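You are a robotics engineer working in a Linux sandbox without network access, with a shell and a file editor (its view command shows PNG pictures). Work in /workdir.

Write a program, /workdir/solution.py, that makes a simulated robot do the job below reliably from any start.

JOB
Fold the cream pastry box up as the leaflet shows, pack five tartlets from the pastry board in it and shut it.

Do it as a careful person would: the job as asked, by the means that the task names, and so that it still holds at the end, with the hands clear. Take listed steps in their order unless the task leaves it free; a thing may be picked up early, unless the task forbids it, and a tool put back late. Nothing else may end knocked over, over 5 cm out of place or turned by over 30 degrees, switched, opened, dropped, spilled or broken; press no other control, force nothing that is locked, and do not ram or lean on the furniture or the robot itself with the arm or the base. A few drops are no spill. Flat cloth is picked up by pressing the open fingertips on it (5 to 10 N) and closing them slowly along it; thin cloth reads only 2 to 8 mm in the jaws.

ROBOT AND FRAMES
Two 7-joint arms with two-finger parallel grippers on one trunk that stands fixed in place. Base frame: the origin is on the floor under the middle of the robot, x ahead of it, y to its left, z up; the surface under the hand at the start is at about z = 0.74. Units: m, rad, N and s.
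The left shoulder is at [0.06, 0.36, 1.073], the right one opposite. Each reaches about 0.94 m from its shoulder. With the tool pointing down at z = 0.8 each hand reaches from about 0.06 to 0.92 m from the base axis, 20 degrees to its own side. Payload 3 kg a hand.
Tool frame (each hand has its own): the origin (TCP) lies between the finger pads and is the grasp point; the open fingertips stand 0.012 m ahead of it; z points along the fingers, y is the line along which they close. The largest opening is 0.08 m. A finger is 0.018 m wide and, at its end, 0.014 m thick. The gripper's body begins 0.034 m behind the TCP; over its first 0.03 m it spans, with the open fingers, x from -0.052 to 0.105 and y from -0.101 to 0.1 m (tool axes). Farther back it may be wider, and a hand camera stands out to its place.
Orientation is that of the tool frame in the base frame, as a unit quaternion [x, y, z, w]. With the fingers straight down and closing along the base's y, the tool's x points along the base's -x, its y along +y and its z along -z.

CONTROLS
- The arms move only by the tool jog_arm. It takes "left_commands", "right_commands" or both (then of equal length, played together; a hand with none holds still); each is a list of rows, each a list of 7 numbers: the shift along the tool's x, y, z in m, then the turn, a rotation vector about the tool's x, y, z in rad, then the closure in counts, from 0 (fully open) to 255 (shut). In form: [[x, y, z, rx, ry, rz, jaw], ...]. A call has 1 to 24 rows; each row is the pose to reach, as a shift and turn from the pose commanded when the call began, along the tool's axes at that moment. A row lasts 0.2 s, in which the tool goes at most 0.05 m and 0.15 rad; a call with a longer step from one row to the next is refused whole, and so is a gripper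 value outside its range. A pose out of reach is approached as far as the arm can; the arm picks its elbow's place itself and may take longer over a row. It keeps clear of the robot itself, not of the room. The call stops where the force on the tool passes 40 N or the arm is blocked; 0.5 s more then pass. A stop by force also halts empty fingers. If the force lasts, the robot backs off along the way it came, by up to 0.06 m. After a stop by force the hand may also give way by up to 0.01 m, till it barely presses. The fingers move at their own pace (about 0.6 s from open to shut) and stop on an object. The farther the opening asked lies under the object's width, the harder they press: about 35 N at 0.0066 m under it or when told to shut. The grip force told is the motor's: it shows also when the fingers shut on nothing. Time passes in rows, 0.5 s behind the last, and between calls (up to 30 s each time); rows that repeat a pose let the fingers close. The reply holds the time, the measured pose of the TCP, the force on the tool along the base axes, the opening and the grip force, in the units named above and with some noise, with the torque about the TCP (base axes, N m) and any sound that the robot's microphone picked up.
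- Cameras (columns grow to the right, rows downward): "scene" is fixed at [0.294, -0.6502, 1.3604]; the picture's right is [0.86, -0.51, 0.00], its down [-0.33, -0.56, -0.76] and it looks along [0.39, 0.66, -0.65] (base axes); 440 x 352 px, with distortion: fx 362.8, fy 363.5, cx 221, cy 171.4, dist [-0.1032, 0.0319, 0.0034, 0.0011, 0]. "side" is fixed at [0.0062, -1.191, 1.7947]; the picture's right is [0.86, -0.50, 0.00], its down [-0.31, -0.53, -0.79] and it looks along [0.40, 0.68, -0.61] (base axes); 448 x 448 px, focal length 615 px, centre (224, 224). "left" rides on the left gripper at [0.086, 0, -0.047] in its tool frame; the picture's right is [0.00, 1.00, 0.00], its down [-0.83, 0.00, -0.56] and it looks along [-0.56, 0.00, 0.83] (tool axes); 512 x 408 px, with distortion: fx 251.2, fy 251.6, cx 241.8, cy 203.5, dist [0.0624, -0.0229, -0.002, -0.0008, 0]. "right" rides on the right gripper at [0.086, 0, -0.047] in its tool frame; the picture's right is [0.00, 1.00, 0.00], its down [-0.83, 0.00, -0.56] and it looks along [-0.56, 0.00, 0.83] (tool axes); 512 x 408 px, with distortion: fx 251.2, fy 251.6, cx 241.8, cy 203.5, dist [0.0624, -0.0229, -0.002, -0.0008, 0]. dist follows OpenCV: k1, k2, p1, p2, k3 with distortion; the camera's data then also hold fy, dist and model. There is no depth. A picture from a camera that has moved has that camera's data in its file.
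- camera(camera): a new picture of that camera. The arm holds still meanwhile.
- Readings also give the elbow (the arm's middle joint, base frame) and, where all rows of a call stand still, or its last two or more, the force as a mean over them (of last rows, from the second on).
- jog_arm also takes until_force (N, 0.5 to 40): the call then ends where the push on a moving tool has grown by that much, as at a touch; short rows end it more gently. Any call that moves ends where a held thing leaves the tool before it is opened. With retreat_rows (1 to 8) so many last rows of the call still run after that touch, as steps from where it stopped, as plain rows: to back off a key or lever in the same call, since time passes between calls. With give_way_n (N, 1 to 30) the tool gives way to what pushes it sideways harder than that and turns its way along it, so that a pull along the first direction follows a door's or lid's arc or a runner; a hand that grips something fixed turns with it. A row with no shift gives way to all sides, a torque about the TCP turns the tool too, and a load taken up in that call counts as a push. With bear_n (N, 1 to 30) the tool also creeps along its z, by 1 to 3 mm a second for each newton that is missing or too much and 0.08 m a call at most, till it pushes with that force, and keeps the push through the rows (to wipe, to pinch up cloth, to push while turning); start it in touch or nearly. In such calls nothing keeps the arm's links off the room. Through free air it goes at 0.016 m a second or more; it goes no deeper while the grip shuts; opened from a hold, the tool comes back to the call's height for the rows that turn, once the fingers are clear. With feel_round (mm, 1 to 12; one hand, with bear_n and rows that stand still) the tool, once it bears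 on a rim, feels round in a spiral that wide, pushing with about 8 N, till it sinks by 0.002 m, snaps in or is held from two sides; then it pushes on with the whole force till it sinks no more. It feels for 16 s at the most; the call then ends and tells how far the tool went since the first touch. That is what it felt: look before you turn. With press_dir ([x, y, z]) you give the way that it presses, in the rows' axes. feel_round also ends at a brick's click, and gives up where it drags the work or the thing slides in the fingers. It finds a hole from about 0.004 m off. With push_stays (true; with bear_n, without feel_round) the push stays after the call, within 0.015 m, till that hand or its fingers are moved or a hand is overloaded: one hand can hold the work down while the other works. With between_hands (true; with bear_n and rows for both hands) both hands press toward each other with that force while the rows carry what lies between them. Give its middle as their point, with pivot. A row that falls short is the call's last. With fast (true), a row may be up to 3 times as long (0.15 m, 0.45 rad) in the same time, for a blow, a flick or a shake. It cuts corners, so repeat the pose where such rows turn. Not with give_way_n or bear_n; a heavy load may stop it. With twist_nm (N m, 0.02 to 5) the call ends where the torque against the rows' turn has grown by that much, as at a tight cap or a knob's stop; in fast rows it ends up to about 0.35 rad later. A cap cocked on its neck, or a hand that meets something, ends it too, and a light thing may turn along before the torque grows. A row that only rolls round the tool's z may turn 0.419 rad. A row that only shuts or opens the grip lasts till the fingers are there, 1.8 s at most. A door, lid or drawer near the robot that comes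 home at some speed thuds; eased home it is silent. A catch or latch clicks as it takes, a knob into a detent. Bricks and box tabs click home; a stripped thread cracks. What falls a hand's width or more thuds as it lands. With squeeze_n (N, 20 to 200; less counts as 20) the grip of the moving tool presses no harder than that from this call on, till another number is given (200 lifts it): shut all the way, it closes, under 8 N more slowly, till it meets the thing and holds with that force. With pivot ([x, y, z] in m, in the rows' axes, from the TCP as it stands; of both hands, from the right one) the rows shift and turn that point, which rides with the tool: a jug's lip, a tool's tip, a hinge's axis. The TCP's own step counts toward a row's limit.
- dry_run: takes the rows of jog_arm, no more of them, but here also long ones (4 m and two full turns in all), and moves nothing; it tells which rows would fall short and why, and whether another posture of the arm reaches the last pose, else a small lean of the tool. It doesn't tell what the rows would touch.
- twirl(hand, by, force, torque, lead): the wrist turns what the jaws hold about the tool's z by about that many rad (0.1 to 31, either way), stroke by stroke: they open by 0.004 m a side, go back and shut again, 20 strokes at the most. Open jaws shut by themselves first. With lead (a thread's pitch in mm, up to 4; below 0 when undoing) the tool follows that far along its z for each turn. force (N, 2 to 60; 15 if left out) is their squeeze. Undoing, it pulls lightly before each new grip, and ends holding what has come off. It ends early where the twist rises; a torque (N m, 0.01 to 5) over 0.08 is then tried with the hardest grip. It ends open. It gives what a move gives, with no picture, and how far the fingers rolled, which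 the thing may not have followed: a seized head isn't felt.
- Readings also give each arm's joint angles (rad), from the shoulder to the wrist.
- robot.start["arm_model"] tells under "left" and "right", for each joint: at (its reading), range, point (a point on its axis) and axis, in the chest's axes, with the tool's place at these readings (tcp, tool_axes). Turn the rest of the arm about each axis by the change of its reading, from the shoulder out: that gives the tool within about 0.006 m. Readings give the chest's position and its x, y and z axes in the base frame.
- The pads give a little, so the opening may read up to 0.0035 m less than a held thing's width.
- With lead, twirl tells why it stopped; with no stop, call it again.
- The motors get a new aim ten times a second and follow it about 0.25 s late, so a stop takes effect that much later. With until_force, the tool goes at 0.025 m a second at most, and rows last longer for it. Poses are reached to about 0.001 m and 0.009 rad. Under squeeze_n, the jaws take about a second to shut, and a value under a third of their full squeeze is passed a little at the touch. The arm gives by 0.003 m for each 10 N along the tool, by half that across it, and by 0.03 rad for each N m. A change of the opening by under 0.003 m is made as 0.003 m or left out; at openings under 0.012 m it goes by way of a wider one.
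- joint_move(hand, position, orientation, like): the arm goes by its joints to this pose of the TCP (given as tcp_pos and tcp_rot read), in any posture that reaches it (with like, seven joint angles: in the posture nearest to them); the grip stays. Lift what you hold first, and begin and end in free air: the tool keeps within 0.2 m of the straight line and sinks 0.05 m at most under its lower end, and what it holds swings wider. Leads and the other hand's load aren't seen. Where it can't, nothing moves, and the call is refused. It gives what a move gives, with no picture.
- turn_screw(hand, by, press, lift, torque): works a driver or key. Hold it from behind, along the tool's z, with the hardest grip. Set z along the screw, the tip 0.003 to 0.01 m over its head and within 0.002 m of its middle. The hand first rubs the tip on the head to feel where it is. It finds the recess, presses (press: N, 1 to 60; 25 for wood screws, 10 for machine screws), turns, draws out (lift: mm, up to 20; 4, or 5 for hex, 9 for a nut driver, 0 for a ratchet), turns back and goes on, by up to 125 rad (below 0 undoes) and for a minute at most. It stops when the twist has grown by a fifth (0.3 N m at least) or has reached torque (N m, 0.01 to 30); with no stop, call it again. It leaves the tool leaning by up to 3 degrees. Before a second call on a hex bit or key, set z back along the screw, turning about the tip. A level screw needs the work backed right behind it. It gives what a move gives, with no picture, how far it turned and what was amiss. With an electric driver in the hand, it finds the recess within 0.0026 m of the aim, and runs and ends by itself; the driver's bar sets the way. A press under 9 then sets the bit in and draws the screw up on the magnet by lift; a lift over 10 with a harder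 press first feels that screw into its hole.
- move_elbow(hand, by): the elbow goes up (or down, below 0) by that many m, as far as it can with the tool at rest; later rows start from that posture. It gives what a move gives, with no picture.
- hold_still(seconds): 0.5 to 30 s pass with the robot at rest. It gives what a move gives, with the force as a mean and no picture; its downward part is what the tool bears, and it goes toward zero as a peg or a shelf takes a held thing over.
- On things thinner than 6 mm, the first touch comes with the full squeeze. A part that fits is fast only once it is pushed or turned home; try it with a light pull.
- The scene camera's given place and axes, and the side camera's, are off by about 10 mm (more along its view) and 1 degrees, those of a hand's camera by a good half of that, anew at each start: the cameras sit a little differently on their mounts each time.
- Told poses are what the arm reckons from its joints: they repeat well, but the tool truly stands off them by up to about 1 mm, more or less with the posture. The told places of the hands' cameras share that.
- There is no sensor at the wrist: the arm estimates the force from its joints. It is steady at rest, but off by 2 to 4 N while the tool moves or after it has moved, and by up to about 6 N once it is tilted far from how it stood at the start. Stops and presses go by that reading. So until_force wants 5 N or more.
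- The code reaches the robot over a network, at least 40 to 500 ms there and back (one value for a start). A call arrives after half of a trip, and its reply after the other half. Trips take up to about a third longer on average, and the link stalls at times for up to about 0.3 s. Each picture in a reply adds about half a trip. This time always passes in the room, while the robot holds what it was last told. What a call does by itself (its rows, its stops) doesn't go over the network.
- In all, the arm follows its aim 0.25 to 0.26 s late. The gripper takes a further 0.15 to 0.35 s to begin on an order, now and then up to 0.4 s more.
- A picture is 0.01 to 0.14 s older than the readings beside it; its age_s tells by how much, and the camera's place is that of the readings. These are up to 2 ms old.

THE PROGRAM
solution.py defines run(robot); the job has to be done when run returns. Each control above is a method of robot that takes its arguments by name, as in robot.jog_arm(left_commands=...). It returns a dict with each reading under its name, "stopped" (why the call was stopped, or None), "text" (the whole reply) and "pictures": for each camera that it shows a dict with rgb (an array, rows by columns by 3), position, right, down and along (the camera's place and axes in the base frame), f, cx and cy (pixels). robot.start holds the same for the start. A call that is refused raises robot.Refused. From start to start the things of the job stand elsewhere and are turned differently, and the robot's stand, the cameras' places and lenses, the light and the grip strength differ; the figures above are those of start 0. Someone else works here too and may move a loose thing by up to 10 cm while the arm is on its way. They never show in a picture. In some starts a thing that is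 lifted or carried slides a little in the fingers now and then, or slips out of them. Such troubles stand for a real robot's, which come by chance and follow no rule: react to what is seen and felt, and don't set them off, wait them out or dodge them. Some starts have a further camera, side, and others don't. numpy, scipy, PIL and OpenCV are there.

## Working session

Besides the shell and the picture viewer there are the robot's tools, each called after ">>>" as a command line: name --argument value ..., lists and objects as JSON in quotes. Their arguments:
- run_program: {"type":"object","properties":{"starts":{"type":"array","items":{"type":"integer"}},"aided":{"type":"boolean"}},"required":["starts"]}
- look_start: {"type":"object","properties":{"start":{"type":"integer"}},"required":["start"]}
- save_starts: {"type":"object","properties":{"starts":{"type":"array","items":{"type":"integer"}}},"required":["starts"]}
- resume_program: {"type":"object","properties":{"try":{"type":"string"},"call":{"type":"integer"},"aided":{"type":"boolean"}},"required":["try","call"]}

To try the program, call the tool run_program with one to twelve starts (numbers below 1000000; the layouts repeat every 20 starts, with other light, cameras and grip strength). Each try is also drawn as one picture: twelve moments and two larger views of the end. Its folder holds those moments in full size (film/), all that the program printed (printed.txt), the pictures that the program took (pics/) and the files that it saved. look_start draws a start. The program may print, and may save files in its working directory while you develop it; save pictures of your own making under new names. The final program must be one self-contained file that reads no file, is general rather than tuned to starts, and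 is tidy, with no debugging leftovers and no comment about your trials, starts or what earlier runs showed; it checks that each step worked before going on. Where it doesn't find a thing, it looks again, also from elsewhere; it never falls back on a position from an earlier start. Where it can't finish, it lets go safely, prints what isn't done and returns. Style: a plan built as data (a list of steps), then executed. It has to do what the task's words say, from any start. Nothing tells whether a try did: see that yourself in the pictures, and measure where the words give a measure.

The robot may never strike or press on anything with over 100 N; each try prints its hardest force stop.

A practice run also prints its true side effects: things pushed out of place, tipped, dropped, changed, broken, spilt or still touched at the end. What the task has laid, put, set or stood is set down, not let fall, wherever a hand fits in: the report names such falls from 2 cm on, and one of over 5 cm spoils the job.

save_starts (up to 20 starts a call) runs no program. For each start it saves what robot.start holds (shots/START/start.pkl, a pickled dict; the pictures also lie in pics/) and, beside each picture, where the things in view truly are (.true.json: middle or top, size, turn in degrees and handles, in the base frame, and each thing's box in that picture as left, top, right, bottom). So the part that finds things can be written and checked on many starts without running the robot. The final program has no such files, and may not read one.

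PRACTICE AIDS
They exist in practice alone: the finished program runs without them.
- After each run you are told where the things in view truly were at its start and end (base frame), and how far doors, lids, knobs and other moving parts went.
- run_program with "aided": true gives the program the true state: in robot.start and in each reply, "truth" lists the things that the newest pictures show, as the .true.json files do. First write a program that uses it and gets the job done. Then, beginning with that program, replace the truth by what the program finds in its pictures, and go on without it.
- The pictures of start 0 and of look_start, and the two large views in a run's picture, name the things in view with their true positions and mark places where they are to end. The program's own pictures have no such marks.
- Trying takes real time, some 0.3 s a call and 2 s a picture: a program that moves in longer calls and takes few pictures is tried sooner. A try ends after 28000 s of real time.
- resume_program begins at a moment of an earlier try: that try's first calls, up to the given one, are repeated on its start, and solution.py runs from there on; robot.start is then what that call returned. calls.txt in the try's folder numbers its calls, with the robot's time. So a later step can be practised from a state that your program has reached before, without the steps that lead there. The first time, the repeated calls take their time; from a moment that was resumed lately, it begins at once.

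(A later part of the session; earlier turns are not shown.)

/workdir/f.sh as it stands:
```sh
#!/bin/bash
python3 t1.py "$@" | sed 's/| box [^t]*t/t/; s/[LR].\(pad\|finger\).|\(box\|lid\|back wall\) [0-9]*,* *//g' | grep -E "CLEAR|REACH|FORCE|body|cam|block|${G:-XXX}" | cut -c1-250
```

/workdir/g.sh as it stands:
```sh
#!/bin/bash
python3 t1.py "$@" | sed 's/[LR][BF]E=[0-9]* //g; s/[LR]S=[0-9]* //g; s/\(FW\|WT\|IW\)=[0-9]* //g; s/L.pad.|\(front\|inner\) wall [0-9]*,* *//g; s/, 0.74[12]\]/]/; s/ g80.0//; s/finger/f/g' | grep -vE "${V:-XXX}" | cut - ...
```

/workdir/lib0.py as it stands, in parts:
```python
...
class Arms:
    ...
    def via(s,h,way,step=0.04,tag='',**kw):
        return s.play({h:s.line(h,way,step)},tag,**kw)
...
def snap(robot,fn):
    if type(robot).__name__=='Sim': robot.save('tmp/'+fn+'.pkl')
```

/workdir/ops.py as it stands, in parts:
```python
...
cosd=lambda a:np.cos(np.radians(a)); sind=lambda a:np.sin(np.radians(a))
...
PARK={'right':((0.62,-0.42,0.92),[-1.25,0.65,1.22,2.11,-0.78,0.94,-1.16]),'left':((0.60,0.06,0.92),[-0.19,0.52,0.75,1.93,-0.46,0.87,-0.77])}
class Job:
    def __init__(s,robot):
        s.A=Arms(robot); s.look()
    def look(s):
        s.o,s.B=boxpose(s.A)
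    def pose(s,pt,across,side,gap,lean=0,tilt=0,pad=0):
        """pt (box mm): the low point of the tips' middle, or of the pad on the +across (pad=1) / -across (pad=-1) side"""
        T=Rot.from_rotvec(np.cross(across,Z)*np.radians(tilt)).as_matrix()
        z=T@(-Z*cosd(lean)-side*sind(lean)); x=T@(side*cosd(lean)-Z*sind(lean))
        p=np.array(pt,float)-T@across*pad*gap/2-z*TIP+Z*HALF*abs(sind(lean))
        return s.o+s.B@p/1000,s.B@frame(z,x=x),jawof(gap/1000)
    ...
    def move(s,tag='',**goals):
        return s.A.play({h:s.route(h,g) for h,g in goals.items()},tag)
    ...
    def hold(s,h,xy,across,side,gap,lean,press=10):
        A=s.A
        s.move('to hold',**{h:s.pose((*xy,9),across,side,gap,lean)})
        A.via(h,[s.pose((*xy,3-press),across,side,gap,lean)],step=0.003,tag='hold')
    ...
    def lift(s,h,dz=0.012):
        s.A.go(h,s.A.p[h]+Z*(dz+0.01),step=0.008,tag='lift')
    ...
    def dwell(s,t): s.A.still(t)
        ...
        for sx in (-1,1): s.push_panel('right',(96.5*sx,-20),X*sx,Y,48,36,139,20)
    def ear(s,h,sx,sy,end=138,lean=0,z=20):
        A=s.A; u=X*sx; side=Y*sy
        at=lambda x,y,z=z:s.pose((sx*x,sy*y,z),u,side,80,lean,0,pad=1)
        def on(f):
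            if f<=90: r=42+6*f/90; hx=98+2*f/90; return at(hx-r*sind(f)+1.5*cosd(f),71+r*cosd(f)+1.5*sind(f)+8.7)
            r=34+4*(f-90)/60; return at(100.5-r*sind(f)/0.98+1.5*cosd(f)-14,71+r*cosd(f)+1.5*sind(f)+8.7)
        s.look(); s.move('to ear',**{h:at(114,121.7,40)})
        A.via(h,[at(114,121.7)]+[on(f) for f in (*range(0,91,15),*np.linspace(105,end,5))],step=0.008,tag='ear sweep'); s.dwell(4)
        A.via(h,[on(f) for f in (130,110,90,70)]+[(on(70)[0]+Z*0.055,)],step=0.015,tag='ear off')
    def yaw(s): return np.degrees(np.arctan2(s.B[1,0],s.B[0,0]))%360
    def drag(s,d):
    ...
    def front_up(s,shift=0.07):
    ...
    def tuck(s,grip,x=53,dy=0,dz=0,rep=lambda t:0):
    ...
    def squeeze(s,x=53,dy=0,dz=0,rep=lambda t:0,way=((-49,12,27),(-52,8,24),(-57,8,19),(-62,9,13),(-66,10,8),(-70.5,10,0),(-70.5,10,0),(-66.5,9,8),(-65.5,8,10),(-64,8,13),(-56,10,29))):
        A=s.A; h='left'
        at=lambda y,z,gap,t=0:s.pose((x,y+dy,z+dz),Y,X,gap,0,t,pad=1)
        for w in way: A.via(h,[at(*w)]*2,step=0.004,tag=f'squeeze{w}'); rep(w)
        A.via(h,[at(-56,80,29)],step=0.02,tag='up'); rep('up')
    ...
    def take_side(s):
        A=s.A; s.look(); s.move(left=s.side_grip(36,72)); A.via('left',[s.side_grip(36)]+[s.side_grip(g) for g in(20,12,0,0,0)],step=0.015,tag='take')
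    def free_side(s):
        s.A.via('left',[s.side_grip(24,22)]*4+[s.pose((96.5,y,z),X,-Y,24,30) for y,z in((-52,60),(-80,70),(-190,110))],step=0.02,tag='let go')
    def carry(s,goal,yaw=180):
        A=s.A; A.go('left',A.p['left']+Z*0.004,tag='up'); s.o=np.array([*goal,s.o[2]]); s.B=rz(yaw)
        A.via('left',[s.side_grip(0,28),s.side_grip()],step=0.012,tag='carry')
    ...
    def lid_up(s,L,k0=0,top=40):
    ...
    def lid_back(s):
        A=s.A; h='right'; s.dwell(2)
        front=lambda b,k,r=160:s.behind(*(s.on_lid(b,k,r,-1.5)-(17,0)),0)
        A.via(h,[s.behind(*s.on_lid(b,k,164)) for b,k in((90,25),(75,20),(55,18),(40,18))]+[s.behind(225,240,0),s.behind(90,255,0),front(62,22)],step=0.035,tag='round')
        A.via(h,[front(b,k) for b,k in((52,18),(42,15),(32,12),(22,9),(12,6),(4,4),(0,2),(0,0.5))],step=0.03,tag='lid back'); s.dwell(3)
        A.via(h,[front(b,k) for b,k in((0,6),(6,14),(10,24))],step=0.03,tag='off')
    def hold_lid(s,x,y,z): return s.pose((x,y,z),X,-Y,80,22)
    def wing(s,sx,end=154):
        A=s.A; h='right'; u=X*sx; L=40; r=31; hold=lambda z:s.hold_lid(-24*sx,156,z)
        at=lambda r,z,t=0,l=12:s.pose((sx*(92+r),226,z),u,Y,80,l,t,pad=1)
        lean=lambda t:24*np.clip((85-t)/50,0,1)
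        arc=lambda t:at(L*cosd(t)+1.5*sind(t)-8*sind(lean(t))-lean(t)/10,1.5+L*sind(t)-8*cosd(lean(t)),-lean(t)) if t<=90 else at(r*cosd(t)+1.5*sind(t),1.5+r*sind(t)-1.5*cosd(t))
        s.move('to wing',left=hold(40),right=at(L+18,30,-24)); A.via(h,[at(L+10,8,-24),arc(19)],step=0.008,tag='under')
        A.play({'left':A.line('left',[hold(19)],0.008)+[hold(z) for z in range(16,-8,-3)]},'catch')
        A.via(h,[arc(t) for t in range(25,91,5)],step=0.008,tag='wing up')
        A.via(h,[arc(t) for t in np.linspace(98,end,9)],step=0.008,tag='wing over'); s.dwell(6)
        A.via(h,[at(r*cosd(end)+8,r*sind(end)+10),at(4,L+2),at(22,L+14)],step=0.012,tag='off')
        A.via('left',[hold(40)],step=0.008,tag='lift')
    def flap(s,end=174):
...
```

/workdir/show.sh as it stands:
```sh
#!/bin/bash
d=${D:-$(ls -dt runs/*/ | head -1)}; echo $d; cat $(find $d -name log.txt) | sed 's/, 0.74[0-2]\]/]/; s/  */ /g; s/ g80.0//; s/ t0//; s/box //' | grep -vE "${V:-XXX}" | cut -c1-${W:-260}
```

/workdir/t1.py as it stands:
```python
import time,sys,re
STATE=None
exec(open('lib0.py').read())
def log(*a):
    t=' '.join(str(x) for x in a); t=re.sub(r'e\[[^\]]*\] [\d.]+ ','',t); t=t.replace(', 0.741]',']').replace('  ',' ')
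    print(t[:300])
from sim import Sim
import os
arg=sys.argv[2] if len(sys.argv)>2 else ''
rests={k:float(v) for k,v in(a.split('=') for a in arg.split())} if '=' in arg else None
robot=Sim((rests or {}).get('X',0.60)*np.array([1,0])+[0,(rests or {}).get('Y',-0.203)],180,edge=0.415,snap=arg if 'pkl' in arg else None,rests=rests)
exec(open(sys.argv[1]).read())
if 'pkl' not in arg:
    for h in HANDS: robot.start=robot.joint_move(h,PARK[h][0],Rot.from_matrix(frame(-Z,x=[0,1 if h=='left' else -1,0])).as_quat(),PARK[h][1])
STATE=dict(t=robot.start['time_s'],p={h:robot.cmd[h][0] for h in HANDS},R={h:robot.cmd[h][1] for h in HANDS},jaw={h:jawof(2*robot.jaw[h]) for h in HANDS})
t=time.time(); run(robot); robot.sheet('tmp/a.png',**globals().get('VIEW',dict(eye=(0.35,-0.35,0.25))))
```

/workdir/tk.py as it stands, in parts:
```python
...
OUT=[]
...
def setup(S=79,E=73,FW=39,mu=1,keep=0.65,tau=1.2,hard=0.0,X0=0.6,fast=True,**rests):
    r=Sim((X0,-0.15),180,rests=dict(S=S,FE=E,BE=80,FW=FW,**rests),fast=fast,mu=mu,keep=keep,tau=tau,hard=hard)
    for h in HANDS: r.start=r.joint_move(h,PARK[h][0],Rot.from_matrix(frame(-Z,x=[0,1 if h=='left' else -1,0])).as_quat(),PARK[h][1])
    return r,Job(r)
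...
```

```bash
cd /workdir; V="stops so far" W=330 ./show.sh | sed 's/\(FW\|WT\|IW\|[LR]FE\)=[0-9]* *//g; s/e\[[^]]*\] [0-9.]* //g'
```

```text
runs/044_start0/
state restored
[283.5] l: F[-0.5 0.1 0.3] g35.4 | [0.525, -0.134] -177.0 RBE=84 RS=89 
[286.6] take l: F[0.2 1. 1.2] g2.9 | [0.525, -0.133] -177.0 LS=90 RBE=84 RS=90 
[287.4] up l: F[0.1 1.3 1. ] g2.9 | [0.525, -0.133, 0.744] -177.0 t1 LS=90 RBE=84 RS=90 
[289.6] carry l: F[-0.1 2.2 0.5] g2.9 | [0.591, -0.1] -180.0 LS=90 RBE=84 RS=90 
[291.5] tip l: F[-0.9 -1. -0.4] g2.9 r: F[-0.4 1.9 -0.2] | [0.591, -0.098, 0.753] -180.0 t9 BW=-1 RBE=84 RS=90 
[293.7] under r: F[-0.3 1.4 -0.2] | [0.591, -0.098, 0.753] -180.0 t9 RBE=84 RS=90 
[296.5] catch l: F[-1.2 -0.8 11.5] g2.9 | [0.592, -0.099] -180.0 lid=5 RBE=84 RS=90 
[300.8] lid up r: F[-0.7 -0.3 0.2] | [0.592, -0.1] -180.0 lid=44 LF=3 RBE=84 RS=90 
[303.4] lid up r: F[-0.2 0.9 -0.1] | [0.591, -0.101] 180.0 BW=5 LBE=80 LS=89 RBE=84 RS=90 
[305.4] lid over r: F[-1.2 2.4 -0.4] | [0.591, -0.101] 180.0 BW=5 LBE=80 LS=89 RBE=84 RS=90 
[308.0] still L [-0.66, -1.76, 9.49] R [-1.5, 2.54, 0.22] [0.591, -0.101] 180.0 BW=5 LBE=80 LS=89 RBE=84 RS=90 
[312.6] round r: F[-0.4 0.2 1. ] | [0.591, -0.101] 180.0 BW=5 LBE=80 LS=89 RBE=84 RS=90 
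[316.0] lid back r: F[-0.7 -1.6 1.6] | [0.591, -0.101] 180.0 RBE=84 RS=90 
[319.7] still L [-1.19, 0.36, 8.5] R [-0.77, -1.31, 1.58] [0.591, -0.102] 180.0 RBE=84 RS=90 
[321.3] off r: F[-0.7 0. -0.5] | [0.591, -0.102] 180.0 lid=7 RBE=84 RS=90 
[324.9] let go l: F[ 0.1 -0.5 -0.2] g23.8 | [0.591, -0.101] 180.0 BW=3 LBE=80 lid=7 
[327.6] to wing l: F[1. 1.1 0.8] r: F[-1.1 -0.3 0.7] g80.0 | [0.591, -0.101] 180.0 BW=3 LBE=80 LS=89 lid=7 RBE=84 RS=90
[329.4] under r: F[-0.1 0.4 -0.1] | [0.591, -0.101] 179.0 BW=3 LBE=80 LS=89 lid=7 RBE=84 RS=90
[332.2] catch l: F[-5.8 4.1 16.1] | [0.591, -0.102, 0.758] 179.0 t9 BW=3 LBE=80 LLW=20 LS=89 lid=6 RBE=84 RS=90
[335.7] wing up r: F[3.4 1.7 1.8] | [0.591, -0.102, 0.758] 179.0 t9 BW=3 LBE=80 LLW=83 LS=89 lid=6 RBE=84 RS=90
[338.1] wing over r: F[0.1 0.3 5. ] | [0.591, -0.102, 0.758] 179.0 t9 BW=3 LBE=80 LLW=143 LS=89 lid=6 RBE=84 RS=90
[344.7] still L [-5.92, 4.65, 16.57] R [-0.03, 0.25, 4.56] [0.591, -0.102, 0.758] 179.0 t9 BW=3 LBE=80 LLW=144 LS=89 lid=6 RBE=84 RS=90
[347.3] off r: F[ 0. -0.4 0.2] | [0.591, -0.102, 0.758] 179.0 t9 BW=3 LBE=80 LLW=84 LS=89 lid=6 RBE=84 RS=90
[349.2] lift l: F[-1. -1.3 -0.4] | [0.591, -0.1] 179.0 BW=3 LBE=80 LLW=84 LS=89 lid=7 RBE=84 RS=90
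[352.9] to wing l: F[0.3 1. 0.8] r: F[0.3 0.5 0.5] g80.0 | [0.591, -0.1] 179.0 BW=3 LBE=80 LLW=84 LS=89 lid=7 RBE=84 RS=90
[354.7] under r: F[-1.2 2.2 -0.3] | [0.591, -0.099] 180.0 BW=3 LBE=80 LLW=84 LS=89 lid=7 RBE=84 RS=90
[357.5] catch l: F[-3.9 1.5 17.4] | [0.592, -0.101, 0.757] -180.0 t9 BW=3 LBE=80 LLW=84 LS=89 lid=6 RBE=84 RLW=15 RS=90
[361.0] wing up r: F[-5.2 -0.3 4.6] | [0.592, -0.101, 0.757] -180.0 t9 BW=3 LBE=80 LLW=84 LS=89 lid=6 RBE=84 RLW=81 RS=90
[363.4] wing over r: F[-1.1 -0.8 4.2] | [0.592, -0.101, 0.757] -180.0 t9 BW=3 LBE=80 LLW=84 LS=89 lid=6 RBE=84 RLW=144 RS=90
[370.0] still L [-2.74, -0.6, 16.66] R [-0.81, -0.56, 3.85] [0.592, -0.101, 0.757] -180.0 t9 BW=3 LBE=80 LLW=84 LS=89 lid=6 RBE=84 RLW=145 RS=90
[372.0] off r: F[-0.1 0.7 -0.4] | [0.592, -0.101, 0.757] -180.0 t9 BW=3 LBE=80 LLW=84 LS=89 lid=6 RBE=84 RLW=85 RS=90
[373.9] lift l: F[-1.4 0.5 1.4] | [0.592, -0.099] 180.0 BW=3 LBE=80 LLW=84 LS=89 lid=7 RBE=84 RLW=85 RS=90
[376.1] to flap l: F[-0.4 1.8 -1.3] r: F[-0.1 2.5 0.4] g11.6 | [0.592, -0.099] 180.0 BW=3 LBE=80 LLW=84 LS=89 lid=7 RBE=84 RLW=85 RS=90
[378.5] under r: F[-0.1 1.5 0.5] g11.6 | [0.592, -0.098] -180.0 BW=3 LBE=80 LLW=84 LS=89 lid=7 RBE=84 RLW=85 RS=90
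[381.6] catch l: F[-5.4 3.5 15.4] | [0.592, -0.099, 0.758] -180.0 t9 BW=3 LBE=80 LLW=84 LS=89 lid=6 LF=35 RBE=84 RLW=85 RS=90
[385.2] flap up r: F[-0.4 -2.5 3.3] g11.6 | [0.592, -0.099, 0.758] -180.0 t9 BW=3 LBE=80 LLW=84 LS=89 lid=6 LF=116 RBE=84 RLW=85 RS=90
[387.8] flap over r: F[-1.4 -3.4 5.9] g11.6 | [0.592, -0.099, 0.758] -180.0 t9 BW=3 LBE=80 LLW=84 LS=89 lid=6 LF=172 RBE=84 RLW=85 RS=90
[395.5] still L [-4.66, 3.06, 15.29] R [-2.17, -2.53, 5.65] [0.592, -0.099, 0.758] -180.0 t9 BW=3 LBE=80 LLW=84 LS=89 lid=6 LF=172 RBE=84 RLW=85 RS=90
[399.1] off r: F[ 0.2 0.9 -0.1] g11.6 | [0.592, -0.099, 0.758] -180.0 t9 BW=3 LBE=80 LLW=84 LS=89 lid=6 LF=102 RBE=84 RLW=85 RS=90
[401.1] lift l: F[-0.8 -0.1 1.7] | [0.592, -0.097] -180.0 BW=3 LBE=80 LLW=84 LS=89 lid=7 LF=102 RBE=84 RLW=85 RS=90
[403.7] to shut l: F[-1.6 1.6 1.5] r: F[-1.6 1.1 1. ] g80.0 | [0.592, -0.097] -180.0 LLW=84 LS=89 lid=7 LF=102 RS=90 
[405.6] hold l: F[-8.6 1.1 19.7] | [0.592, -0.097] -180.0 LS=89 lid=7 LF=102 RLW=85 RS=90 
[407.8] under r: F[-0.3 0.8 0.9] | [0.592, -0.097] -180.0 LLW=84 LS=89 lid=8 LF=102 RLW=85 
[410.6] lid up r: F[-0.3 1.3 -1.3] | [0.592, -0.097, 0.745] -180.0 t3 LLW=84 LS=89 lid=49 LF=102 RLW=85 
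[412.3] lid up r: F[ 0.9 0.8 -0.2] | [0.592, -0.097] -180.0 BW=4 LBE=80 LS=89 RBE=84 RS=90 
[414.1] lid over r: F[-1.3 2.7 -0.6] | [0.593, -0.097] -180.0 BW=4 LBE=80 LS=89 RBE=84 RS=90 
[415.3] shut42 r: F[-0.5 2.4 0.9] | [0.593, -0.097] -180.0 BW=4 LBE=80 LS=89 RBE=84 RS=90 
[416.6] shut46 r: F[0.2 1.9 2.2] | [0.593, -0.097] -180.0 BW=4 LBE=80 LS=89 RBE=84 RS=90 
[417.8] shut50 r: F[0.1 2.5 1. ] | [0.593, -0.097] -180.0 BW=4 LBE=80 LS=89 RBE=84 RS=90 
[419.2] shut56 r: F[-0.1 1.3 0. ] | [0.593, -0.097] -180.0 BW=4 LBE=80 LS=89 RBE=84 RS=90 
[422.9] leave l: F[ 1.1 -0.9 -0.7] | [0.592, -0.097] -180.0 BW=4 LBE=80 LS=89 RBE=84 RS=90 
[424.3] shut62 r: F[1.3 0.7 0.2] | [0.592, -0.097] -180.0 BW=4 LBE=80 LS=89 RBE=84 RS=90 
[425.7] shut68 r: F[1.2 2.2 0. ] | [0.592, -0.097] -180.0 BW=4 LBE=80 LS=89 RBE=84 RS=90 
[426.9] shut74 r: F[1. 1.7 0.8] | [0.592, -0.097] -180.0 BW=4 LBE=80 LS=89 RBE=84 RS=90 
[427.9] shut78 r: F[-0.7 1.8 1.1] | [0.592, -0.097] -180.0 BW=4 LBE=80 LS=89 RBE=84 RS=90 
[429.0] shut82 r: F[-0.3 2. 1.4] | [0.592, -0.097] -180.0 BW=4 LBE=80 LS=89 RBE=84 RS=90 
[430.3] shut86 r: F[-0.1 1.1 -0.2] | [0.592, -0.097] -180.0 BW=4 LBE=80 LS=89 RBE=84 RS=90 
[431.4] shut88 r: F[0.8 0.8 0.8] | [0.592, -0.097] -180.0 BW=4 LBE=80 LS=89 RBE=84 RS=90 
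[432.4] shut90 r: F[-0.3 1.8 1.3] | [0.592, -0.097] -180.0 BW=4 LBE=80 LS=89 RBE=84 RS=90 
[433.4] press-2 r: F[-0.4 2.1 1.3] | [0.592, -0.097] -180.0 BW=4 LBE=80 LS=89 RBE=84 RS=90 
[434.5] press-4 r: F[-0.6 2.6 1.3] | [0.592, -0.097] -180.0 BW=4 LBE=80 LS=89 RBE=84 RS=90 
[435.5] press-6 r: F[-0.3 2.2 0.9] | [0.592, -0.097] -180.0 BW=4 LBE=80 LS=89 RBE=84 RS=90 
[438.1] off r: F[0. 2.1 0.9] | [0.592, -0.097] -180.0 LBE=80 LS=89 RBE=84 RS=90 
[441.8] still L [-0.95, 0.18, -0.98] R [-0.15, 2.12, 0.84] [0.592, -0.097] -180.0 LBE=80 LS=89 RBE=84 RS=90 
```

```bash
cd /workdir; ls runs/043_start0 runs/043_start0/* | head -30; for r in 040 042 043; do echo == $r; f=$(find runs/${r}_start0 -name "solution*.py" -o -name "program*.py" | head -1); [ -n "$f" ] && sed -n '/^def run/,$p' $f; done; D=runs/027_start0/ V="stops so far" W=260 ./show.sh | sed 's/e\[[^]]*\] [0-9.]* //g' | grep -E "ear|still" | tail -14
```

```text
runs/043_start0/calls.txt
runs/043_start0/film.png
runs/043_start0/log.txt
runs/043_start0/printed.txt
runs/043_start0/solution.py
runs/043_start0/state.txt

runs/043_start0:
calls.txt
film
film.png
log.txt
printed.txt
solution.py
state.txt

runs/043_start0/film:
00_238s.png
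01_238s.png
02_250s.png
03_250s.png
04_250s.png
05_267s.png
06_267s.png
07_281s.png
08_281s.png
09_281s.png
10_281s.png
11_281s.png
== 040
def run(robot):
    J=Job(robot); A=J.A
    grip=J.front_up(); J.tuck(grip); snap(robot,'tucked')
== 042
def run(robot):
    s=Job(robot); A=s.A
    s.squeeze()
    at=lambda g,r:s.pose((-96.5,45,1.5+r),-X,Y,g,20,0)
    A.via('right',[at(30,27)]*3+[at(30,80)],step=0.02,tag='let go')
    s.move(left=s.park('left'),right=s.park('right')); A.still(3); A.cam('scene')
== 043
def run(robot):
    s=Job(robot); A=s.A; h='left'
    at=lambda z:s.pose((0,-69,z),X,-Y,80,0)
    s.move(left=at(58))
    for z in(52,50,48,46,44,42):
        A.via(h,[at(z)],step=0.002,tag=f'press{z}'); log(A.last['text'].split('chest')[-1][60:].replace('\n',';')[:200])
    A.via(h,[at(60),at(100)],step=0.01,tag='off')
    s.move(left=s.park('left')); A.still(1)
[138.1] still L [-0.28, 3.92, 20.87] R [-0.96, -0.33, 4.14] [0.529, -0.203] -177.0 LBE=-1 LFE=-1 RBE=147 RFE=-1 RS=83
[141.2] ear off r: F[-0.2 0.1 0.4] | [0.529, -0.203] -177.0 LBE=-1 LFE=-1 RBE=85 RFE=-1
[143.1] to ear r: F[-0.5 1.6 1.5] | [0.529, -0.203] -177.0 LBE=-1 LFE=-1 RFE=-1
[148.3] ear sweep r: F[-0.9 -1. 0.8] | [0.529, -0.203] -177.0 LBE=140 LFE=-1 LS=77 RBE=85 RFE=-1
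[152.9] still L [0.03, 3.8, 20.82] R [-0.93, -0.88, 0.88] [0.529, -0.203] -177.0 LBE=140 LFE=-1 LS=77 RBE=85 RFE=-1
[155.4] ear off r: F[0.7 1.2 1.7] | [0.529, -0.203] -177.0 LBE=80 LFE=-1 RBE=85 RFE=-1
[162.1] to ear l: F[-0.6 0.7 0.8] | [0.528, -0.203] -177.0 LBE=80 RBE=85 RFE=-1 RS=79
[167.3] ear sweep l: F[0.3 1.7 2.5] | [0.528, -0.203] -177.0 LBE=80 RBE=85 RFE=136 RS=82
[171.9] still L [0.31, 1.8, 2.76] R [-3.45, -1.95, 21.61] [0.528, -0.203] -177.0 LBE=80 RBE=85 RFE=138 RS=82
[174.3] ear off l: F[0. 1.3 0.2] | [0.528, -0.203] -177.0 LBE=80 LFE=-1 RBE=85 RFE=79
[176.3] to ear l: F[-0.9 1. -0.4] | [0.528, -0.203] -177.0 LBE=80 LFE=-1 LS=74 RBE=85
[181.6] ear sweep l: F[-0.6 0.6 0.4] | [0.528, -0.203] -177.0 LBE=80 LFE=132 LS=80 RBE=85 RFE=80
[186.2] still L [-0.75, 0.47, -0.06] R [-3.35, -1.91, 21.47] [0.528, -0.203] -177.0 LBE=80 LFE=132 LS=79 RBE=85 RFE=79
[188.6] ear off l: F[-1.2 2.1 -0.8] | [0.528, -0.203] -177.0 LBE=80 LFE=76 RBE=85 RFE=68
```

```bash
cd /workdir; for r in 042 043; do D=runs/${r}_start0/ V="stops so far" W=220 ./show.sh | sed 's/[LR]BE=[0-9]* //g'; done
```

```text
runs/042_start0/
state restored
[240.5] squeeze(-49, 12, 27) l: e[ 2.5 -1. 5.2] 0.4 F[-0.7 0. 0.8] g26.1 | [0.525, -0.134] -177.0 FW=90 IW=54 LS=90 RFE=90 RS=90 WT=98 stopped in row 4 (left hand): the held thing left the tool
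[241.7] squeeze(-49, 12, 27)+ l: e[ 2.1 -0.6 3.4] 0.5 F[ 0.4 -1.9 4.3] g25.5 | [0.525, -0.134] -177.0 FW=90 IW=56 LS=90 RFE=90 RS=90 WT=98
[243.3] squeeze(-52, 8, 24) l: e[ 1.5 -1.9 6.4] 0.8 F[-1.7 2.4 2. ] g24.6 | [0.525, -0.135] -177.0 FW=89 IW=70 LS=90 RFE=90 RS=89 WT=88 stopped in row 3 (left hand): the held thing left the tool
[244.6] squeeze(-52, 8, 24)+ l: e[ 0.6 -0.2 1.8] 0.2 F[-0.4 0.4 6.3] g24.4 | [0.525, -0.133] -177.0 FW=89 IW=67 LS=90 RFE=90 RS=90 WT=93
[246.1] squeeze(-57, 8, 19) l: e[ 1.2 -0.6 1.7] 0.4 F[-0.1 0.1 3.8] g20.9 | [0.525, -0.133] -178.0 FW=89 IW=80 LS=90 RFE=90 RS=89 WT=84
[247.6] squeeze(-62, 9, 13) l: e[ 0.9 -0.4 0.9] 0.5 F[2.5 0.8 3.5] g15.4 | [0.525, -0.133] -178.0 FW=90 IW=98 LS=90 RFE=90 RS=88 WT=73
[249.2] squeeze(-66, 10, 8) l: e[0.5 0.2 0. ] 0.4 F[ 0.6 -0.3 2.1] g9.3 | [0.525, -0.134] -177.0 FW=90 IW=110 LS=90 RFE=90 RS=88 WT=70
[250.4] squeeze(-70.5, 10, 0) l: e[ 0.4 -0.1 -0.2] 0.4 F[-2.1 0.6 2.4] g9.3 | [0.525, -0.134] -177.0 FW=90 IW=108 LS=90 RFE=90 RS=88 WT=72
[251.4] squeeze(-70.5, 10, 0) l: e[ 0.4 -0.1 -0.2] 0.4 F[-1.7 0.4 2. ] g9.3 | [0.525, -0.134] -177.0 FW=90 IW=108 LS=90 RFE=90 RS=88 WT=72
[252.5] squeeze(-66.5, 9, 8) l: e[ 0.1 -0. 0.6] 0.5 F[-1.3 1.3 5.8] g9.3 | [0.524, -0.134] -177.0 FW=90 IW=106 LS=90 RFE=90 RS=88 WT=74
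[254.0] squeeze(-65.5, 8, 10) l: e[-0.1 0.1 -1.4] 0.5 F[0. 0.4 0.8] g10.1 | [0.525, -0.133] -177.0 FW=90 IW=102 LS=90 RFE=90 RS=89 WT=77
[255.1] squeeze(-64, 8, 13) l: e[ 0.7 0.7 -1.3] 0.5 F[-1.1 1.7 1.5] g13.3 | [0.525, -0.134] -177.0 FW=90 IW=101 LS=90 RFE=90 RS=89 WT=78
[256.1] squeeze(-56, 10, 29) l: e[ 0.6 1. -0.9] 0.5 F[ 0.3 1.3 -0.2] g29.3 | [0.525, -0.134] -177.0 FW=90 IW=101 LS=90 RFE=90 RS=89 WT=78
[257.5] up l: e[-0. -0. -0.8] 0.5 F[-0.2 -0.8 -0.5] g29.3 | [0.525, -0.134] -177.0 FW=90 IW=101 LS=90 RFE=90 RS=89 WT=78
[260.1] let go r: e[-0.8 -0.3 0.9] 0.3 F[-0.7 1.7 0.9] g29.9 | [0.525, -0.134] -177.0 FW=90 IW=101 LS=90 RFE=90 RS=89 WT=78
[263.6] l: e[ 0.6 -1.2 0. ] 0.8 F[-0.8 1.5 0.8] r: e[0. 0.3 0.5] 0.0 F[-0.1 0.2 -0.3] g80.0 | [0.525, -0.134] -177.0 FW=90 IW=101 LS=90 RFE=90 RS=89 WT=78
[267.2] still L [-0.78, 2.07, 0.84] R [-0.09, 0.29, -0.37] [0.525, -0.134] -177.0 FW=90 IW=101 LS=90 RFE=90 RS=89 WT=78
runs/043_start0/
state restored
[269.1] l: e[-0.1 -0.6 -1. ] 0.6 F[-1. 0.5 2. ] | [0.525, -0.134] -177.0 FW=90 IW=101 LS=90 RFE=90 RS=89 WT=78
[270.5] press52 l: e[0.4 0.1 0.3] 0.4 F[-0.9 0.9 3.5] g79.8 | [0.525, -0.134] -177.0 FW=90 IW=98 LS=90 RFE=90 RS=89 WT=81 heard: click, click
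[271.5] press50 l: e[ 0.4 -0. 2.2] 0.4 F[-2.1 2.5 6.6] g79.8 | [0.525, -0.134] -177.0 FW=90 IW=98 LS=90 RFE=90 RS=89 WT=81
[272.6] press48 l: e[ 0.7 -0.7 3.8] 0.4 F[-2.7 3.5 9.3] g79.8 | [0.525, -0.134] -177.0 FW=90 IW=98 LS=90 RFE=91 RS=89 WT=81
[273.6] press46 l: e[ 0.7 -0.8 5.6] 0.4 F[-1.7 4. 12.5] g79.8 | [0.525, -0.134] -177.0 FW=90 IW=97 LS=90 RFE=91 RS=89 WT=82
[274.6] press44 l: e[ 0.7 -0.8 7.3] 0.4 F[-3.4 3.4 14.6] g79.8 | [0.525, -0.134] -177.0 FW=90 IW=94 LS=90 RFE=91 RS=89 WT=85
[275.7] press42 l: e[ 0.6 -1. 9.2] 0.4 F[-4.8 4.8 19. ] g79.8 | [0.525, -0.134] -177.0 FW=91 IW=92 LS=90 RFE=91 RS=89 WT=88
[277.7] off l: e[ 0.3 -0.6 -1. ] 0.6 F[-0.1 -0.1 0.6] | [0.525, -0.134] -177.0 FW=89 IW=91 LS=90 RFE=90 RS=89 WT=88
[279.7] l: e[ 0.9 -1. 0.3] 0.6 F[-0.4 1. 0.3] | [0.525, -0.134] -177.0 FW=89 IW=91 LS=90 RFE=90 RS=89 WT=88
[281.3] still L [-0.3, 0.97, 0.51] R [0.6, 0.92, 0.45] [0.525, -0.134] -177.0 FW=89 IW=91 LS=90 RFE=90 RS=89 WT=88
```

```bash
cd /workdir
python3 - <<'E'
s=open('ops.py').read()
i=s.index('    def ear(s'); j=s.index('    def yaw(s)')
s=s[:i]+'''    def ear(s,h,sx,sy,end=155,lean=0,z=17):
        """the inner finger sweeps the ear round, then the jaws press it toward its side wall"""
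        A=s.A; u=X*sx; side=Y*sy; r=41
        at=lambda x,y,gap,z=z:s.pose((sx*x,sy*y,z),u,side,gap,lean,0,pad=-1)
        def on(f,room=14):
            x=96.5+3*min(1,room/14)-r*sind(f)+1.5*cosd(f); y=71+r*cosd(f)+1.5*sind(f)+8.7
            return at(x,y,min(60,98-x+room))
        s.look(); s.move('to ear',**{h:at(108,121.7,20,62)})
        A.via(h,[at(108,121.7,20),at(96,120,24)]+[on(f,22) for f in range(15,91,15)]+[on(105,20),on(120,17),on(135,12),on(145,6),on(end,0),on(end,0)],step=0.008,tag='ear sweep'); s.dwell(6)
        A.via(h,[on(145,8),on(130,14),on(110,20),on(90,22),on(78,22)]+[(on(78,22)[0]+Z*0.055,)],step=0.015,tag='ear off')
'''+s[j:]
s=s.replace("def wing(s,sx,end=154)","def wing(s,sx,end=162)")
s+='''    def ears(s):
        s.ear('right',1,1); s.ear('right',-1,1)
        s.move(left=s.pose((0,-150,120),X,-Y,80,0),right=s.pose((0,135,120),X,Y,80,10)); s.look()
        s.hold('right',(0,110),X,Y,80,15,press=7)
        s.ear('left',1,-1,152); s.ear('left',-1,-1,152,lean=8)
        s.lift('right'); s.move(right=s.pose((0,36,100),X,Y,80,2),left=s.pose((0,-160,120),X,-Y,80,0))
    def click(s):
        A=s.A; at=lambda g,r:s.pose((-96.5,45,1.5+r),-X,Y,g,20,0)
        A.via('right',[at(30,27)]*3+[at(30,80),s.pose((-60,200,120),X,Y,80,10)],step=0.02,tag='let go'); s.look()
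        at=lambda z:s.pose((0,-69,z),X,-Y,80,0)
        s.move(left=at(58)); A.via('left',[at(42)],step=0.002,tag='press'); A.via('left',[at(60),at(100)],step=0.01,tag='off')
    def tray(s): grip=s.front_up(); s.tuck(grip); s.squeeze(); s.click()
    def lid(s):
        s.take_side(); s.carry((0.59,-0.10)); s.lid_up(178); s.lid_back(); s.free_side()
        for sx in(-1,1): s.look(); s.wing(sx)
        s.look(); s.flap()
'''
open('ops.py','w').write(s)
E
cat > e.py <<'E'
exec(open('ops.py').read())
VIEW=dict(eye=(0.2,0.3,0.35),at=(0,0,0.03))
def run(robot):
    s=Job(robot); A=s.A
    s.hold('left',(0,-108),X,-Y,80,20,10); s.ears(); snap(robot,'ears')
E
./g.sh e.py "S=80 X=0.528" | sed 's/L.pad.|front wall [0-9]*,* *//g'; python3 t1.py e.py "S=80 X=0.528" | grep still; grep -n "" runs/027_start0/calls.txt | sed -n '50,62p'; D=runs/027_start0/ V="stops so far" W=100 ./show.sh | sed 's/e\[[^]]*\] [0-9.]* //g' | grep -B3 -m1 "to ear"
```

```text
state restored
[2.0] to hold l: F[-0. -0. 0.] | box [0.528, -0.203] 180.0 t0 {}
[3.7] hold l: F[-0. -0.1 24.4] | box [0.528, -0.203] 180.0 t0 {}
[5.9] to ear r: F[ 0. -0. 0.] g20.0 | box [0.528, -0.203] 180.0 t0 {}
[11.1] ear sweep r: F[ 8.7 -37.7 43.3] g33.2 | box [0.532, -0.179] 179.2 t0 RFE=-14 right FORCE 42 row 4 ..20.. right FORCE 42 row 4 right FORCE 62 row 23 {R.padb|right back ear 68, R.fb|right back ear 36, L.body|right front ear 0
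[12.0] ear sweep r: F[ 12.2 -35.2 44. ] g23.0 | box [0.531, -0.179] 178.7 t0 RBE=-1 RFE=-14 right FORCE 63 row 0 right FORCE 60 row 1 {L.fb|right front ear 5, R.fb|right back ear 43, R.padb|right back ear 7, }
[12.6] still L [5.1, 19.0, 24.5] R [11.2, -31.4, 43.9] box [0.531, -0.178] 178.7 t0 RBE=-1 RFE=-15 WT=1
[14.9] ear off r: F[-0. -0. -0.] g60.0 | box [0.534, -0.19] -178.3 t0 RFE=-2 right FORCE 48 row 0 ..5.. right FORCE 48 row 0 right FORCE 60 row 4 {L.fb|right front ear 8, R.fb|right back ear 43, R.padb|right back ear 10, L.body
[17.0] to ear r: F[-0. 0. 0.] g20.0 | box [0.534, -0.19] -178.4 t0 RFE=-2 {}
[22.4] ear sweep r: F[ -4.8 -35.6 44.5] g32.5 | box [0.534, -0.152] -176.7 t0 LFE=-113 RFE=-2 right FORCE 44 row 4 ..20.. right FORCE 44 row 4 right FORCE 67 row 23 {R.pada|left back ear 83, R.fa|left back ear 40, L.body|left fron
[23.3] ear sweep r: F[ -5.8 -31.6 44.1] g21.7 | box [0.536, -0.151] -175.1 t0 LFE=-125 RFE=-2 right FORCE 61 row 0 right FORCE 58 row 1 {L.body|left front ear 14, R.fa|left back ear 15, R.pada|left back ear 39, L.pada|box 12, L.pa
[23.9] still L [-7.9, 12.6, 24.6] R [-5.5, -28.2, 44.1] box [0.536, -0.151] -175.0 t0 LFE=-124 RFE=-2 RS=80
[26.2] ear off r: F[-0. -0. -0.] g60.0 | box [0.536, -0.153] -175.8 t0 LFE=-73 RFE=-2 right FORCE 47 row 0 ..3.. right FORCE 47 row 0 right FORCE 52 row 2 {L.pada|box 13, L.padb|box 18, L.body|left front ear 1, R.fa|left back ear 
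[28.1] l: F[0. 0. 0.] r: F[-0. -0. -0.] g80.0 | box [0.536, -0.153] -175.7 t0 LFE=-72 RFE=-2 {}
[29.6] to hold r: F[-0. 0. 0.] | box [0.536, -0.153] -175.7 t0 LFE=-72 RFE=-2 {}
[31.1] hold r: F[-0.  0.1 17.1] | box [0.536, -0.153] -175.7 t0 LFE=-72 RFE=-2 {R.pada|back wall 9, R.padb|back wall 9}
[32.6] to ear l: F[0. 0. 0.] g20.0 | box [0.536, -0.153] -175.7 t0 LFE=-72 RFE=-2 {R.pada|back wall 9, R.padb|back wall 9}
[37.9] ear sweep l: F[-0.1 0.1 0. ] g31.0 | box [0.535, -0.156] -175.2 t0 LFE=-71 RBE=-2 RFE=-2 left FORCE 47 row 4 ..9.. left FORCE 47 row 4 left FORCE 54 row 12 {R.pada|back wall 9, R.padb|back wall 12, L.pada|right front ear 62
[38.8] ear sweep l: F[-1.8 1.3 0.2] g22.4 | box [0.535, -0.156] -175.2 t0 LFE=-71 RBE=-2 RFE=-2 {R.pada|back wall 9, R.padb|back wall 9, L.padb|right side 2}
[39.3] still L [-1.7, 1.2, 0.2] R [1.2, -3.8, 17.1] box [0.535, -0.156] -175.2 t0 LFE=-71 RBE=-2 RFE=-2 RS=90
[41.6] ear off l: F[ 0. 0. -0.] g60.0 | box [0.535, -0.156] -175.2 t0 LFE=-71 RBE=-2 RFE=-2 {R.pada|back wall 9, R.padb|back wall 8}
[43.5] to ear l: F[0. 0. 0.] g20.0 | box [0.535, -0.156] -175.2 t0 LFE=-71 RBE=-2 RFE=-2 {R.pada|back wall 9, R.padb|back wall 8}
[48.8] ear sweep l: F[1.1 1.5 0.1] g31.2 | box [0.535, -0.156] -175.3 t0 LFE=-169 RBE=-2 RFE=-2 {R.pada|back wall 9, R.padb|back wall 9, L.fa|left front ear 1, L.pada|left front ear 3}
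[49.7] ear sweep l: F[1.1 1.1 0.1] g22.3 | box [0.535, -0.156] -175.3 t0 LFE=-179 RBE=-2 RFE=-2 {L.pada|left front ear 2, R.pada|back wall 9, R.padb|back wall 9}
[50.3] still L [0.9, 0.8, 0.1] R [0.1, -0.8, 17.1] box [0.535, -0.156] -175.3 t0 LFE=-179 RBE=-2 RFE=-2 RS=80
[52.6] ear off l: F[-0. 0. -0.] g60.0 | box [0.535, -0.156] -175.3 t0 LFE=-129 RBE=-2 RFE=-2 {L.pada|left front ear 1, R.pada|back wall 9, R.padb|back wall 9}
[53.7] lift r: F[ 0. -0. -0.] | box [0.535, -0.156] -175.3 t0 LFE=-125 RBE=-2 RFE=-2 {R.pada|back wall 4, R.padb|back wall 4}
[55.2] r: F[-0. 0. 0.] l: F[-0. 0. 0.] g80.0 | box [0.535, -0.156] -175.3 t0 LFE=-125 RBE=-2 RFE=-2 {}
[12.6] still L [5.1, 19.0, 24.5] R [11.2, -31.4, 43.9] box [0.531, -0.178] 178.7 t0 LS=80 RBE=-1 RFE=-15 RS=135 WT=1
[23.9] still L [-7.9, 12.6, 24.6] R [-5.5, -28.2, 44.1] box [0.536, -0.151] -175.0 t0 LFE=-124 LS=135 RFE=-2 RS=80
[39.3] still L [-1.7, 1.2, 0.2] R [1.2, -3.8, 17.1] box [0.535, -0.156, 0.742] -175.2 t0 LFE=-71 LS=85 RBE=-2 RFE=-2 RS=90
[50.3] still L [0.9, 0.8, 0.1] R [0.1, -0.8, 17.1] box [0.535, -0.156] -175.3 t0 LFE=-179 LS=90 RBE=-2 RFE=-2 RS=80
50:50 110.0 s jog_arm
51:51 113.0 s jog_arm
52:52 117.6 s jog_arm
53:53 124.2 s hold_still
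54:54 126.0 s jog_arm
55:55 128.2 s jog_arm
56:56 133.4 s jog_arm
57:57 138.1 s hold_still
58:58 141.2 s jog_arm
59:59 143.1 s jog_arm
60:60 148.3 s jog_arm
61:61 152.9 s hold_still
62:62 155.4 s jog_arm
[117.6] push139 r: F[-4.2 0.5 3.7] | [0.529, -0.203] -177.0 LFE=-1 LS=80 RFE=-1
[124.2] still L [-0.46, 4.34, 20.52] R [-3.7, 0.6, 3.1] [0.529, -0.203] -177.0 LFE=-1 LS=80 RBE=-2 R
[126.0] off r: F[0.1 1.4 0.7] | [0.529, -0.203] -177.0 LFE=-1 LS=80 RBE=-1 RFE=
[128.2] to ear r: F[-1.1 0.4 -0.2] | [0.529, -0.203] -177.0 LFE=-1 RBE=-1 RFE=-
```

```bash
cd /workdir; python3 - <<'E'
s=open('ops.py').read()
i=s.index('    def ear(s'); j=s.index('    def yaw(s)')
s=s[:i]+'''    def ear(s,h,sx,sy,end=155,lean=0,z=17):
        """the inner finger sweeps the ear round, then the jaws press it toward its side wall"""
        A=s.A; u=X*sx; side=Y*sy
        at=lambda x,y,gap,z=z:s.pose((sx*x,sy*y,z),u,side,gap,lean,0,pad=-1)
        def on(f,room=22):
            r=42+6*f/90 if f<=90 else 34+7*min(1,(f-90)/45)
            x=96.5+3*min(1,room/14)-r*sind(f)+1.5*cosd(f)+14*(f<=90); y=71+r*cosd(f)+1.5*sind(f)+8.7
            return at(x,y,max(20,98-x+room))
        s.look(); s.move('to ear',**{h:at(136,121.7,20,62)})
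        A.via(h,[at(136,121.7,20)]+[on(f) for f in range(0,91,15)]+[on(105,20),on(120,17),on(135,12),on(145,6),on(end,0),on(end,0)],step=0.009,tag='ear sweep'); s.dwell(6)
        A.via(h,[on(145,8),on(130,14),on(110,20),on(90),on(78)]+[(on(78)[0]+Z*0.055,)],step=0.015,tag='ear off')
'''+s[j:]
open('ops.py','w').write(s)
E
python3 t1.py e.py "S=80 X=0.528" | sed 's/L.pad.|front wall [0-9]*,* *//g; s/R.pad.|back wall [0-9]*,* *//g; s/| box [^t]*t//' | grep -E "ear (s|o)|CLEAR|REACH|FORCE"
```

```text
[11.1] ear sweep r: F[ 0.3 -1.7 0.4] g41.1 0 LS=80 RBE=139 RS=82 WT=1 {R.fingerb|right back ear 14, R.padb|right back ear 2}
[12.2] ear sweep r: F[ 0.3 -1.8 0. ] g20.5 0 LS=80 RBE=157 RS=83 WT=1 {R.padb|right back ear 2, R.pada|right side 1}
[15.1] ear off r: F[ 0. -0. -0.] g52.4 0 LS=80 RBE=93 RS=80 WT=1 {R.padb|right back ear 1, }
[22.8] ear sweep r: F[-0.3 -1.7 0.4] g41.1 0 LBE=139 LS=81 RBE=93 RS=80 WT=1 {R.fingera|left back ear 15, R.pada|left back ear 2}
[23.9] ear sweep r: F[-0.3 -1.8 0. ] g20.5 0 LBE=157 LS=83 RBE=93 RS=80 WT=1 {R.pada|left back ear 2, R.padb|left side 2}
[26.8] ear off r: F[-0. -0. -0.] g52.4 0 LBE=93 LS=80 RBE=93 RS=80 WT=1 {R.pada|left back ear 1, }
[38.5] ear sweep l: F[0.2 1.5 0.4] g41.0 0 LBE=93 LS=80 RBE=93 RFE=135 RS=82 {L.fingera|right front ear 3, L.pada|right front ear 2}
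[39.5] ear sweep l: F[-0.5 2.4 0.2] g22.5 0 LBE=93 LS=80 RBE=93 RFE=151 RS=89 {L.pada|right front ear 1, L.padb|right side 1}
[42.4] ear off l: F[ 0. 0. -0.] g52.4 0 LBE=93 LS=80 RBE=93 RFE=89 RS=80 {L.pada|right front ear 1, }
[49.8] ear sweep l: F[-0.1 1.7 0.4] g41.0 0 LBE=93 LFE=129 LS=84 RBE=93 RFE=89 RS=80 {L.fingerb|left front ear 1, L.padb|left front ear 2}
[51.1] ear sweep l: F[0.4 2.3 0.2] g22.5 0 LBE=93 LFE=151 LS=89 RBE=93 RFE=89 RS=80 {L.padb|left front ear 2, L.pada|left side 2}
[54.0] ear off l: F[-0. 0. -0.] g52.4 0 LBE=93 LFE=89 LS=80 RBE=93 RFE=89 RS=80 {L.padb|left front ear 1, }
```

```bash
cd /workdir; python3 - <<'E'
s=open('ops.py').read()
s=s.replace("r=42+6*f/90 if f<=90 else 34+7*min(1,(f-90)/45)","r=R0+(R1-R0)*f/90 if f<=90 else R1-14+(55-R1)*min(1,(f-90)/45)")
s=s.replace("+14*(f<=90); y=71","+(14+FL*cosd(f))*(f<=90); y=71")
s=s.replace("at(136,121.7,20,62)","at(138,79.7+R0,20,62)").replace("[at(136,121.7,20)]","[at(138,79.7+R0,20)]")
s=s.replace("class Job:","R0,R1,FL=42,48,12\nclass Job:")
open('ops.py','w').write(s)
E
cat > x.py <<'E'
for R0,R1,FL,z in((42,48,12,17),(34,46,12,17),(30,44,12,17),(30,44,12,22),(50,50,12,17),(34,46,12,24)):
  for dy in(-3,3):
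    r,J=setup(S=80,E=0,FW=0); r.rest[[r.names.index(n) for n in r.names if 'ear' in n]]=0; r.hi[[r.names.index(n) for n in r.names if 'ear' in n]]=r.y0
    for n in r.names:
        if 'ear' in n: r.d.joint(n).qpos=0
    J.hold('left',(0,-108),X,-Y,80,20,10); J.look(); J.o=J.o+J.B@Y*dy/1000; J.look=lambda:0; OUT.clear(); J.ear('right',1,1,z=z)
    import re
    print(R0,R1,FL,z,dy,[re.findall(r'RBE=\d+|R\.\w+\|right back ear \d+',o) for o in OUT[1:]])
E
python3 tk.py x.py
```

```text
42 48 12 17 -3 [['RBE=140', 'R.fingerb|right back ear 23', 'R.padb|right back ear 3'], ['RBE=160', 'R.padb|right back ear 2'], ['RBE=160'], ['RBE=95', 'R.padb|right back ear 1']]
42 48 12 17 3 [['RBE=127', 'R.fingerb|right back ear 5', 'R.padb|right back ear 2'], ['RBE=152', 'R.padb|right back ear 2'], ['RBE=152'], ['RBE=90', 'R.padb|right back ear 1']]
34 46 12 17 -3 [['RBE=146', 'R.fingerb|right back ear 37', 'R.padb|right back ear 5'], ['RBE=162', 'R.padb|right back ear 2'], ['RBE=162'], ['RBE=96', 'R.padb|right back ear 1']]
34 46 12 17 3 [['RBE=139', 'R.fingerb|right back ear 30', 'R.padb|right back ear 3'], ['RBE=157', 'R.padb|right back ear 2'], ['RBE=157'], ['RBE=93', 'R.padb|right back ear 2']]
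30 44 12 17 -3 [['RBE=155', 'R.fingerb|right back ear 36', 'R.padb|right back ear 6'], ['RBE=162', 'R.padb|right back ear 2'], ['RBE=162'], ['RBE=96', 'R.padb|right back ear 1']]
30 44 12 17 3 [['RBE=148', 'R.fingerb|right back ear 30', 'R.padb|right back ear 3'], ['RBE=157', 'R.padb|right back ear 2'], ['RBE=157'], ['RBE=93', 'R.padb|right back ear 1']]
30 44 12 22 -3 [['RBE=152', 'R.fingerb|right back ear 38', 'R.padb|right back ear 17'], ['RBE=160', 'R.padb|right back ear 2'], ['RBE=160'], ['RBE=95', 'R.padb|right back ear 1']]
30 44 12 22 3 [['RBE=147', 'R.fingerb|right back ear 31', 'R.padb|right back ear 6'], ['RBE=156', 'R.padb|right back ear 2'], ['RBE=156'], ['RBE=92', 'R.padb|right back ear 2']]
50 50 12 17 -3 [['RBE=133', 'R.fingerb|right back ear 4', 'R.padb|right back ear 2'], ['RBE=156', 'R.padb|right back ear 2'], ['RBE=156'], ['RBE=92', 'R.padb|right back ear 1']]
50 50 12 17 3 [['RBE=126', 'R.fingerb|right back ear 2', 'R.padb|right back ear 2'], ['RBE=152', 'R.padb|right back ear 2'], ['RBE=152'], ['RBE=90', 'R.padb|right back ear 1']]
34 46 12 24 -3 [['RBE=143', 'R.fingerb|right back ear 46', 'R.padb|right back ear 14'], ['RBE=160', 'R.padb|right back ear 2'], ['RBE=160'], ['RBE=95', 'R.padb|right back ear 2']]
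34 46 12 24 3 [['RBE=136', 'R.fingerb|right back ear 27', 'R.padb|right back ear 3'], ['RBE=155', 'R.padb|right back ear 2'], ['RBE=155'], ['RBE=92', 'R.padb|right back ear 1']]
```

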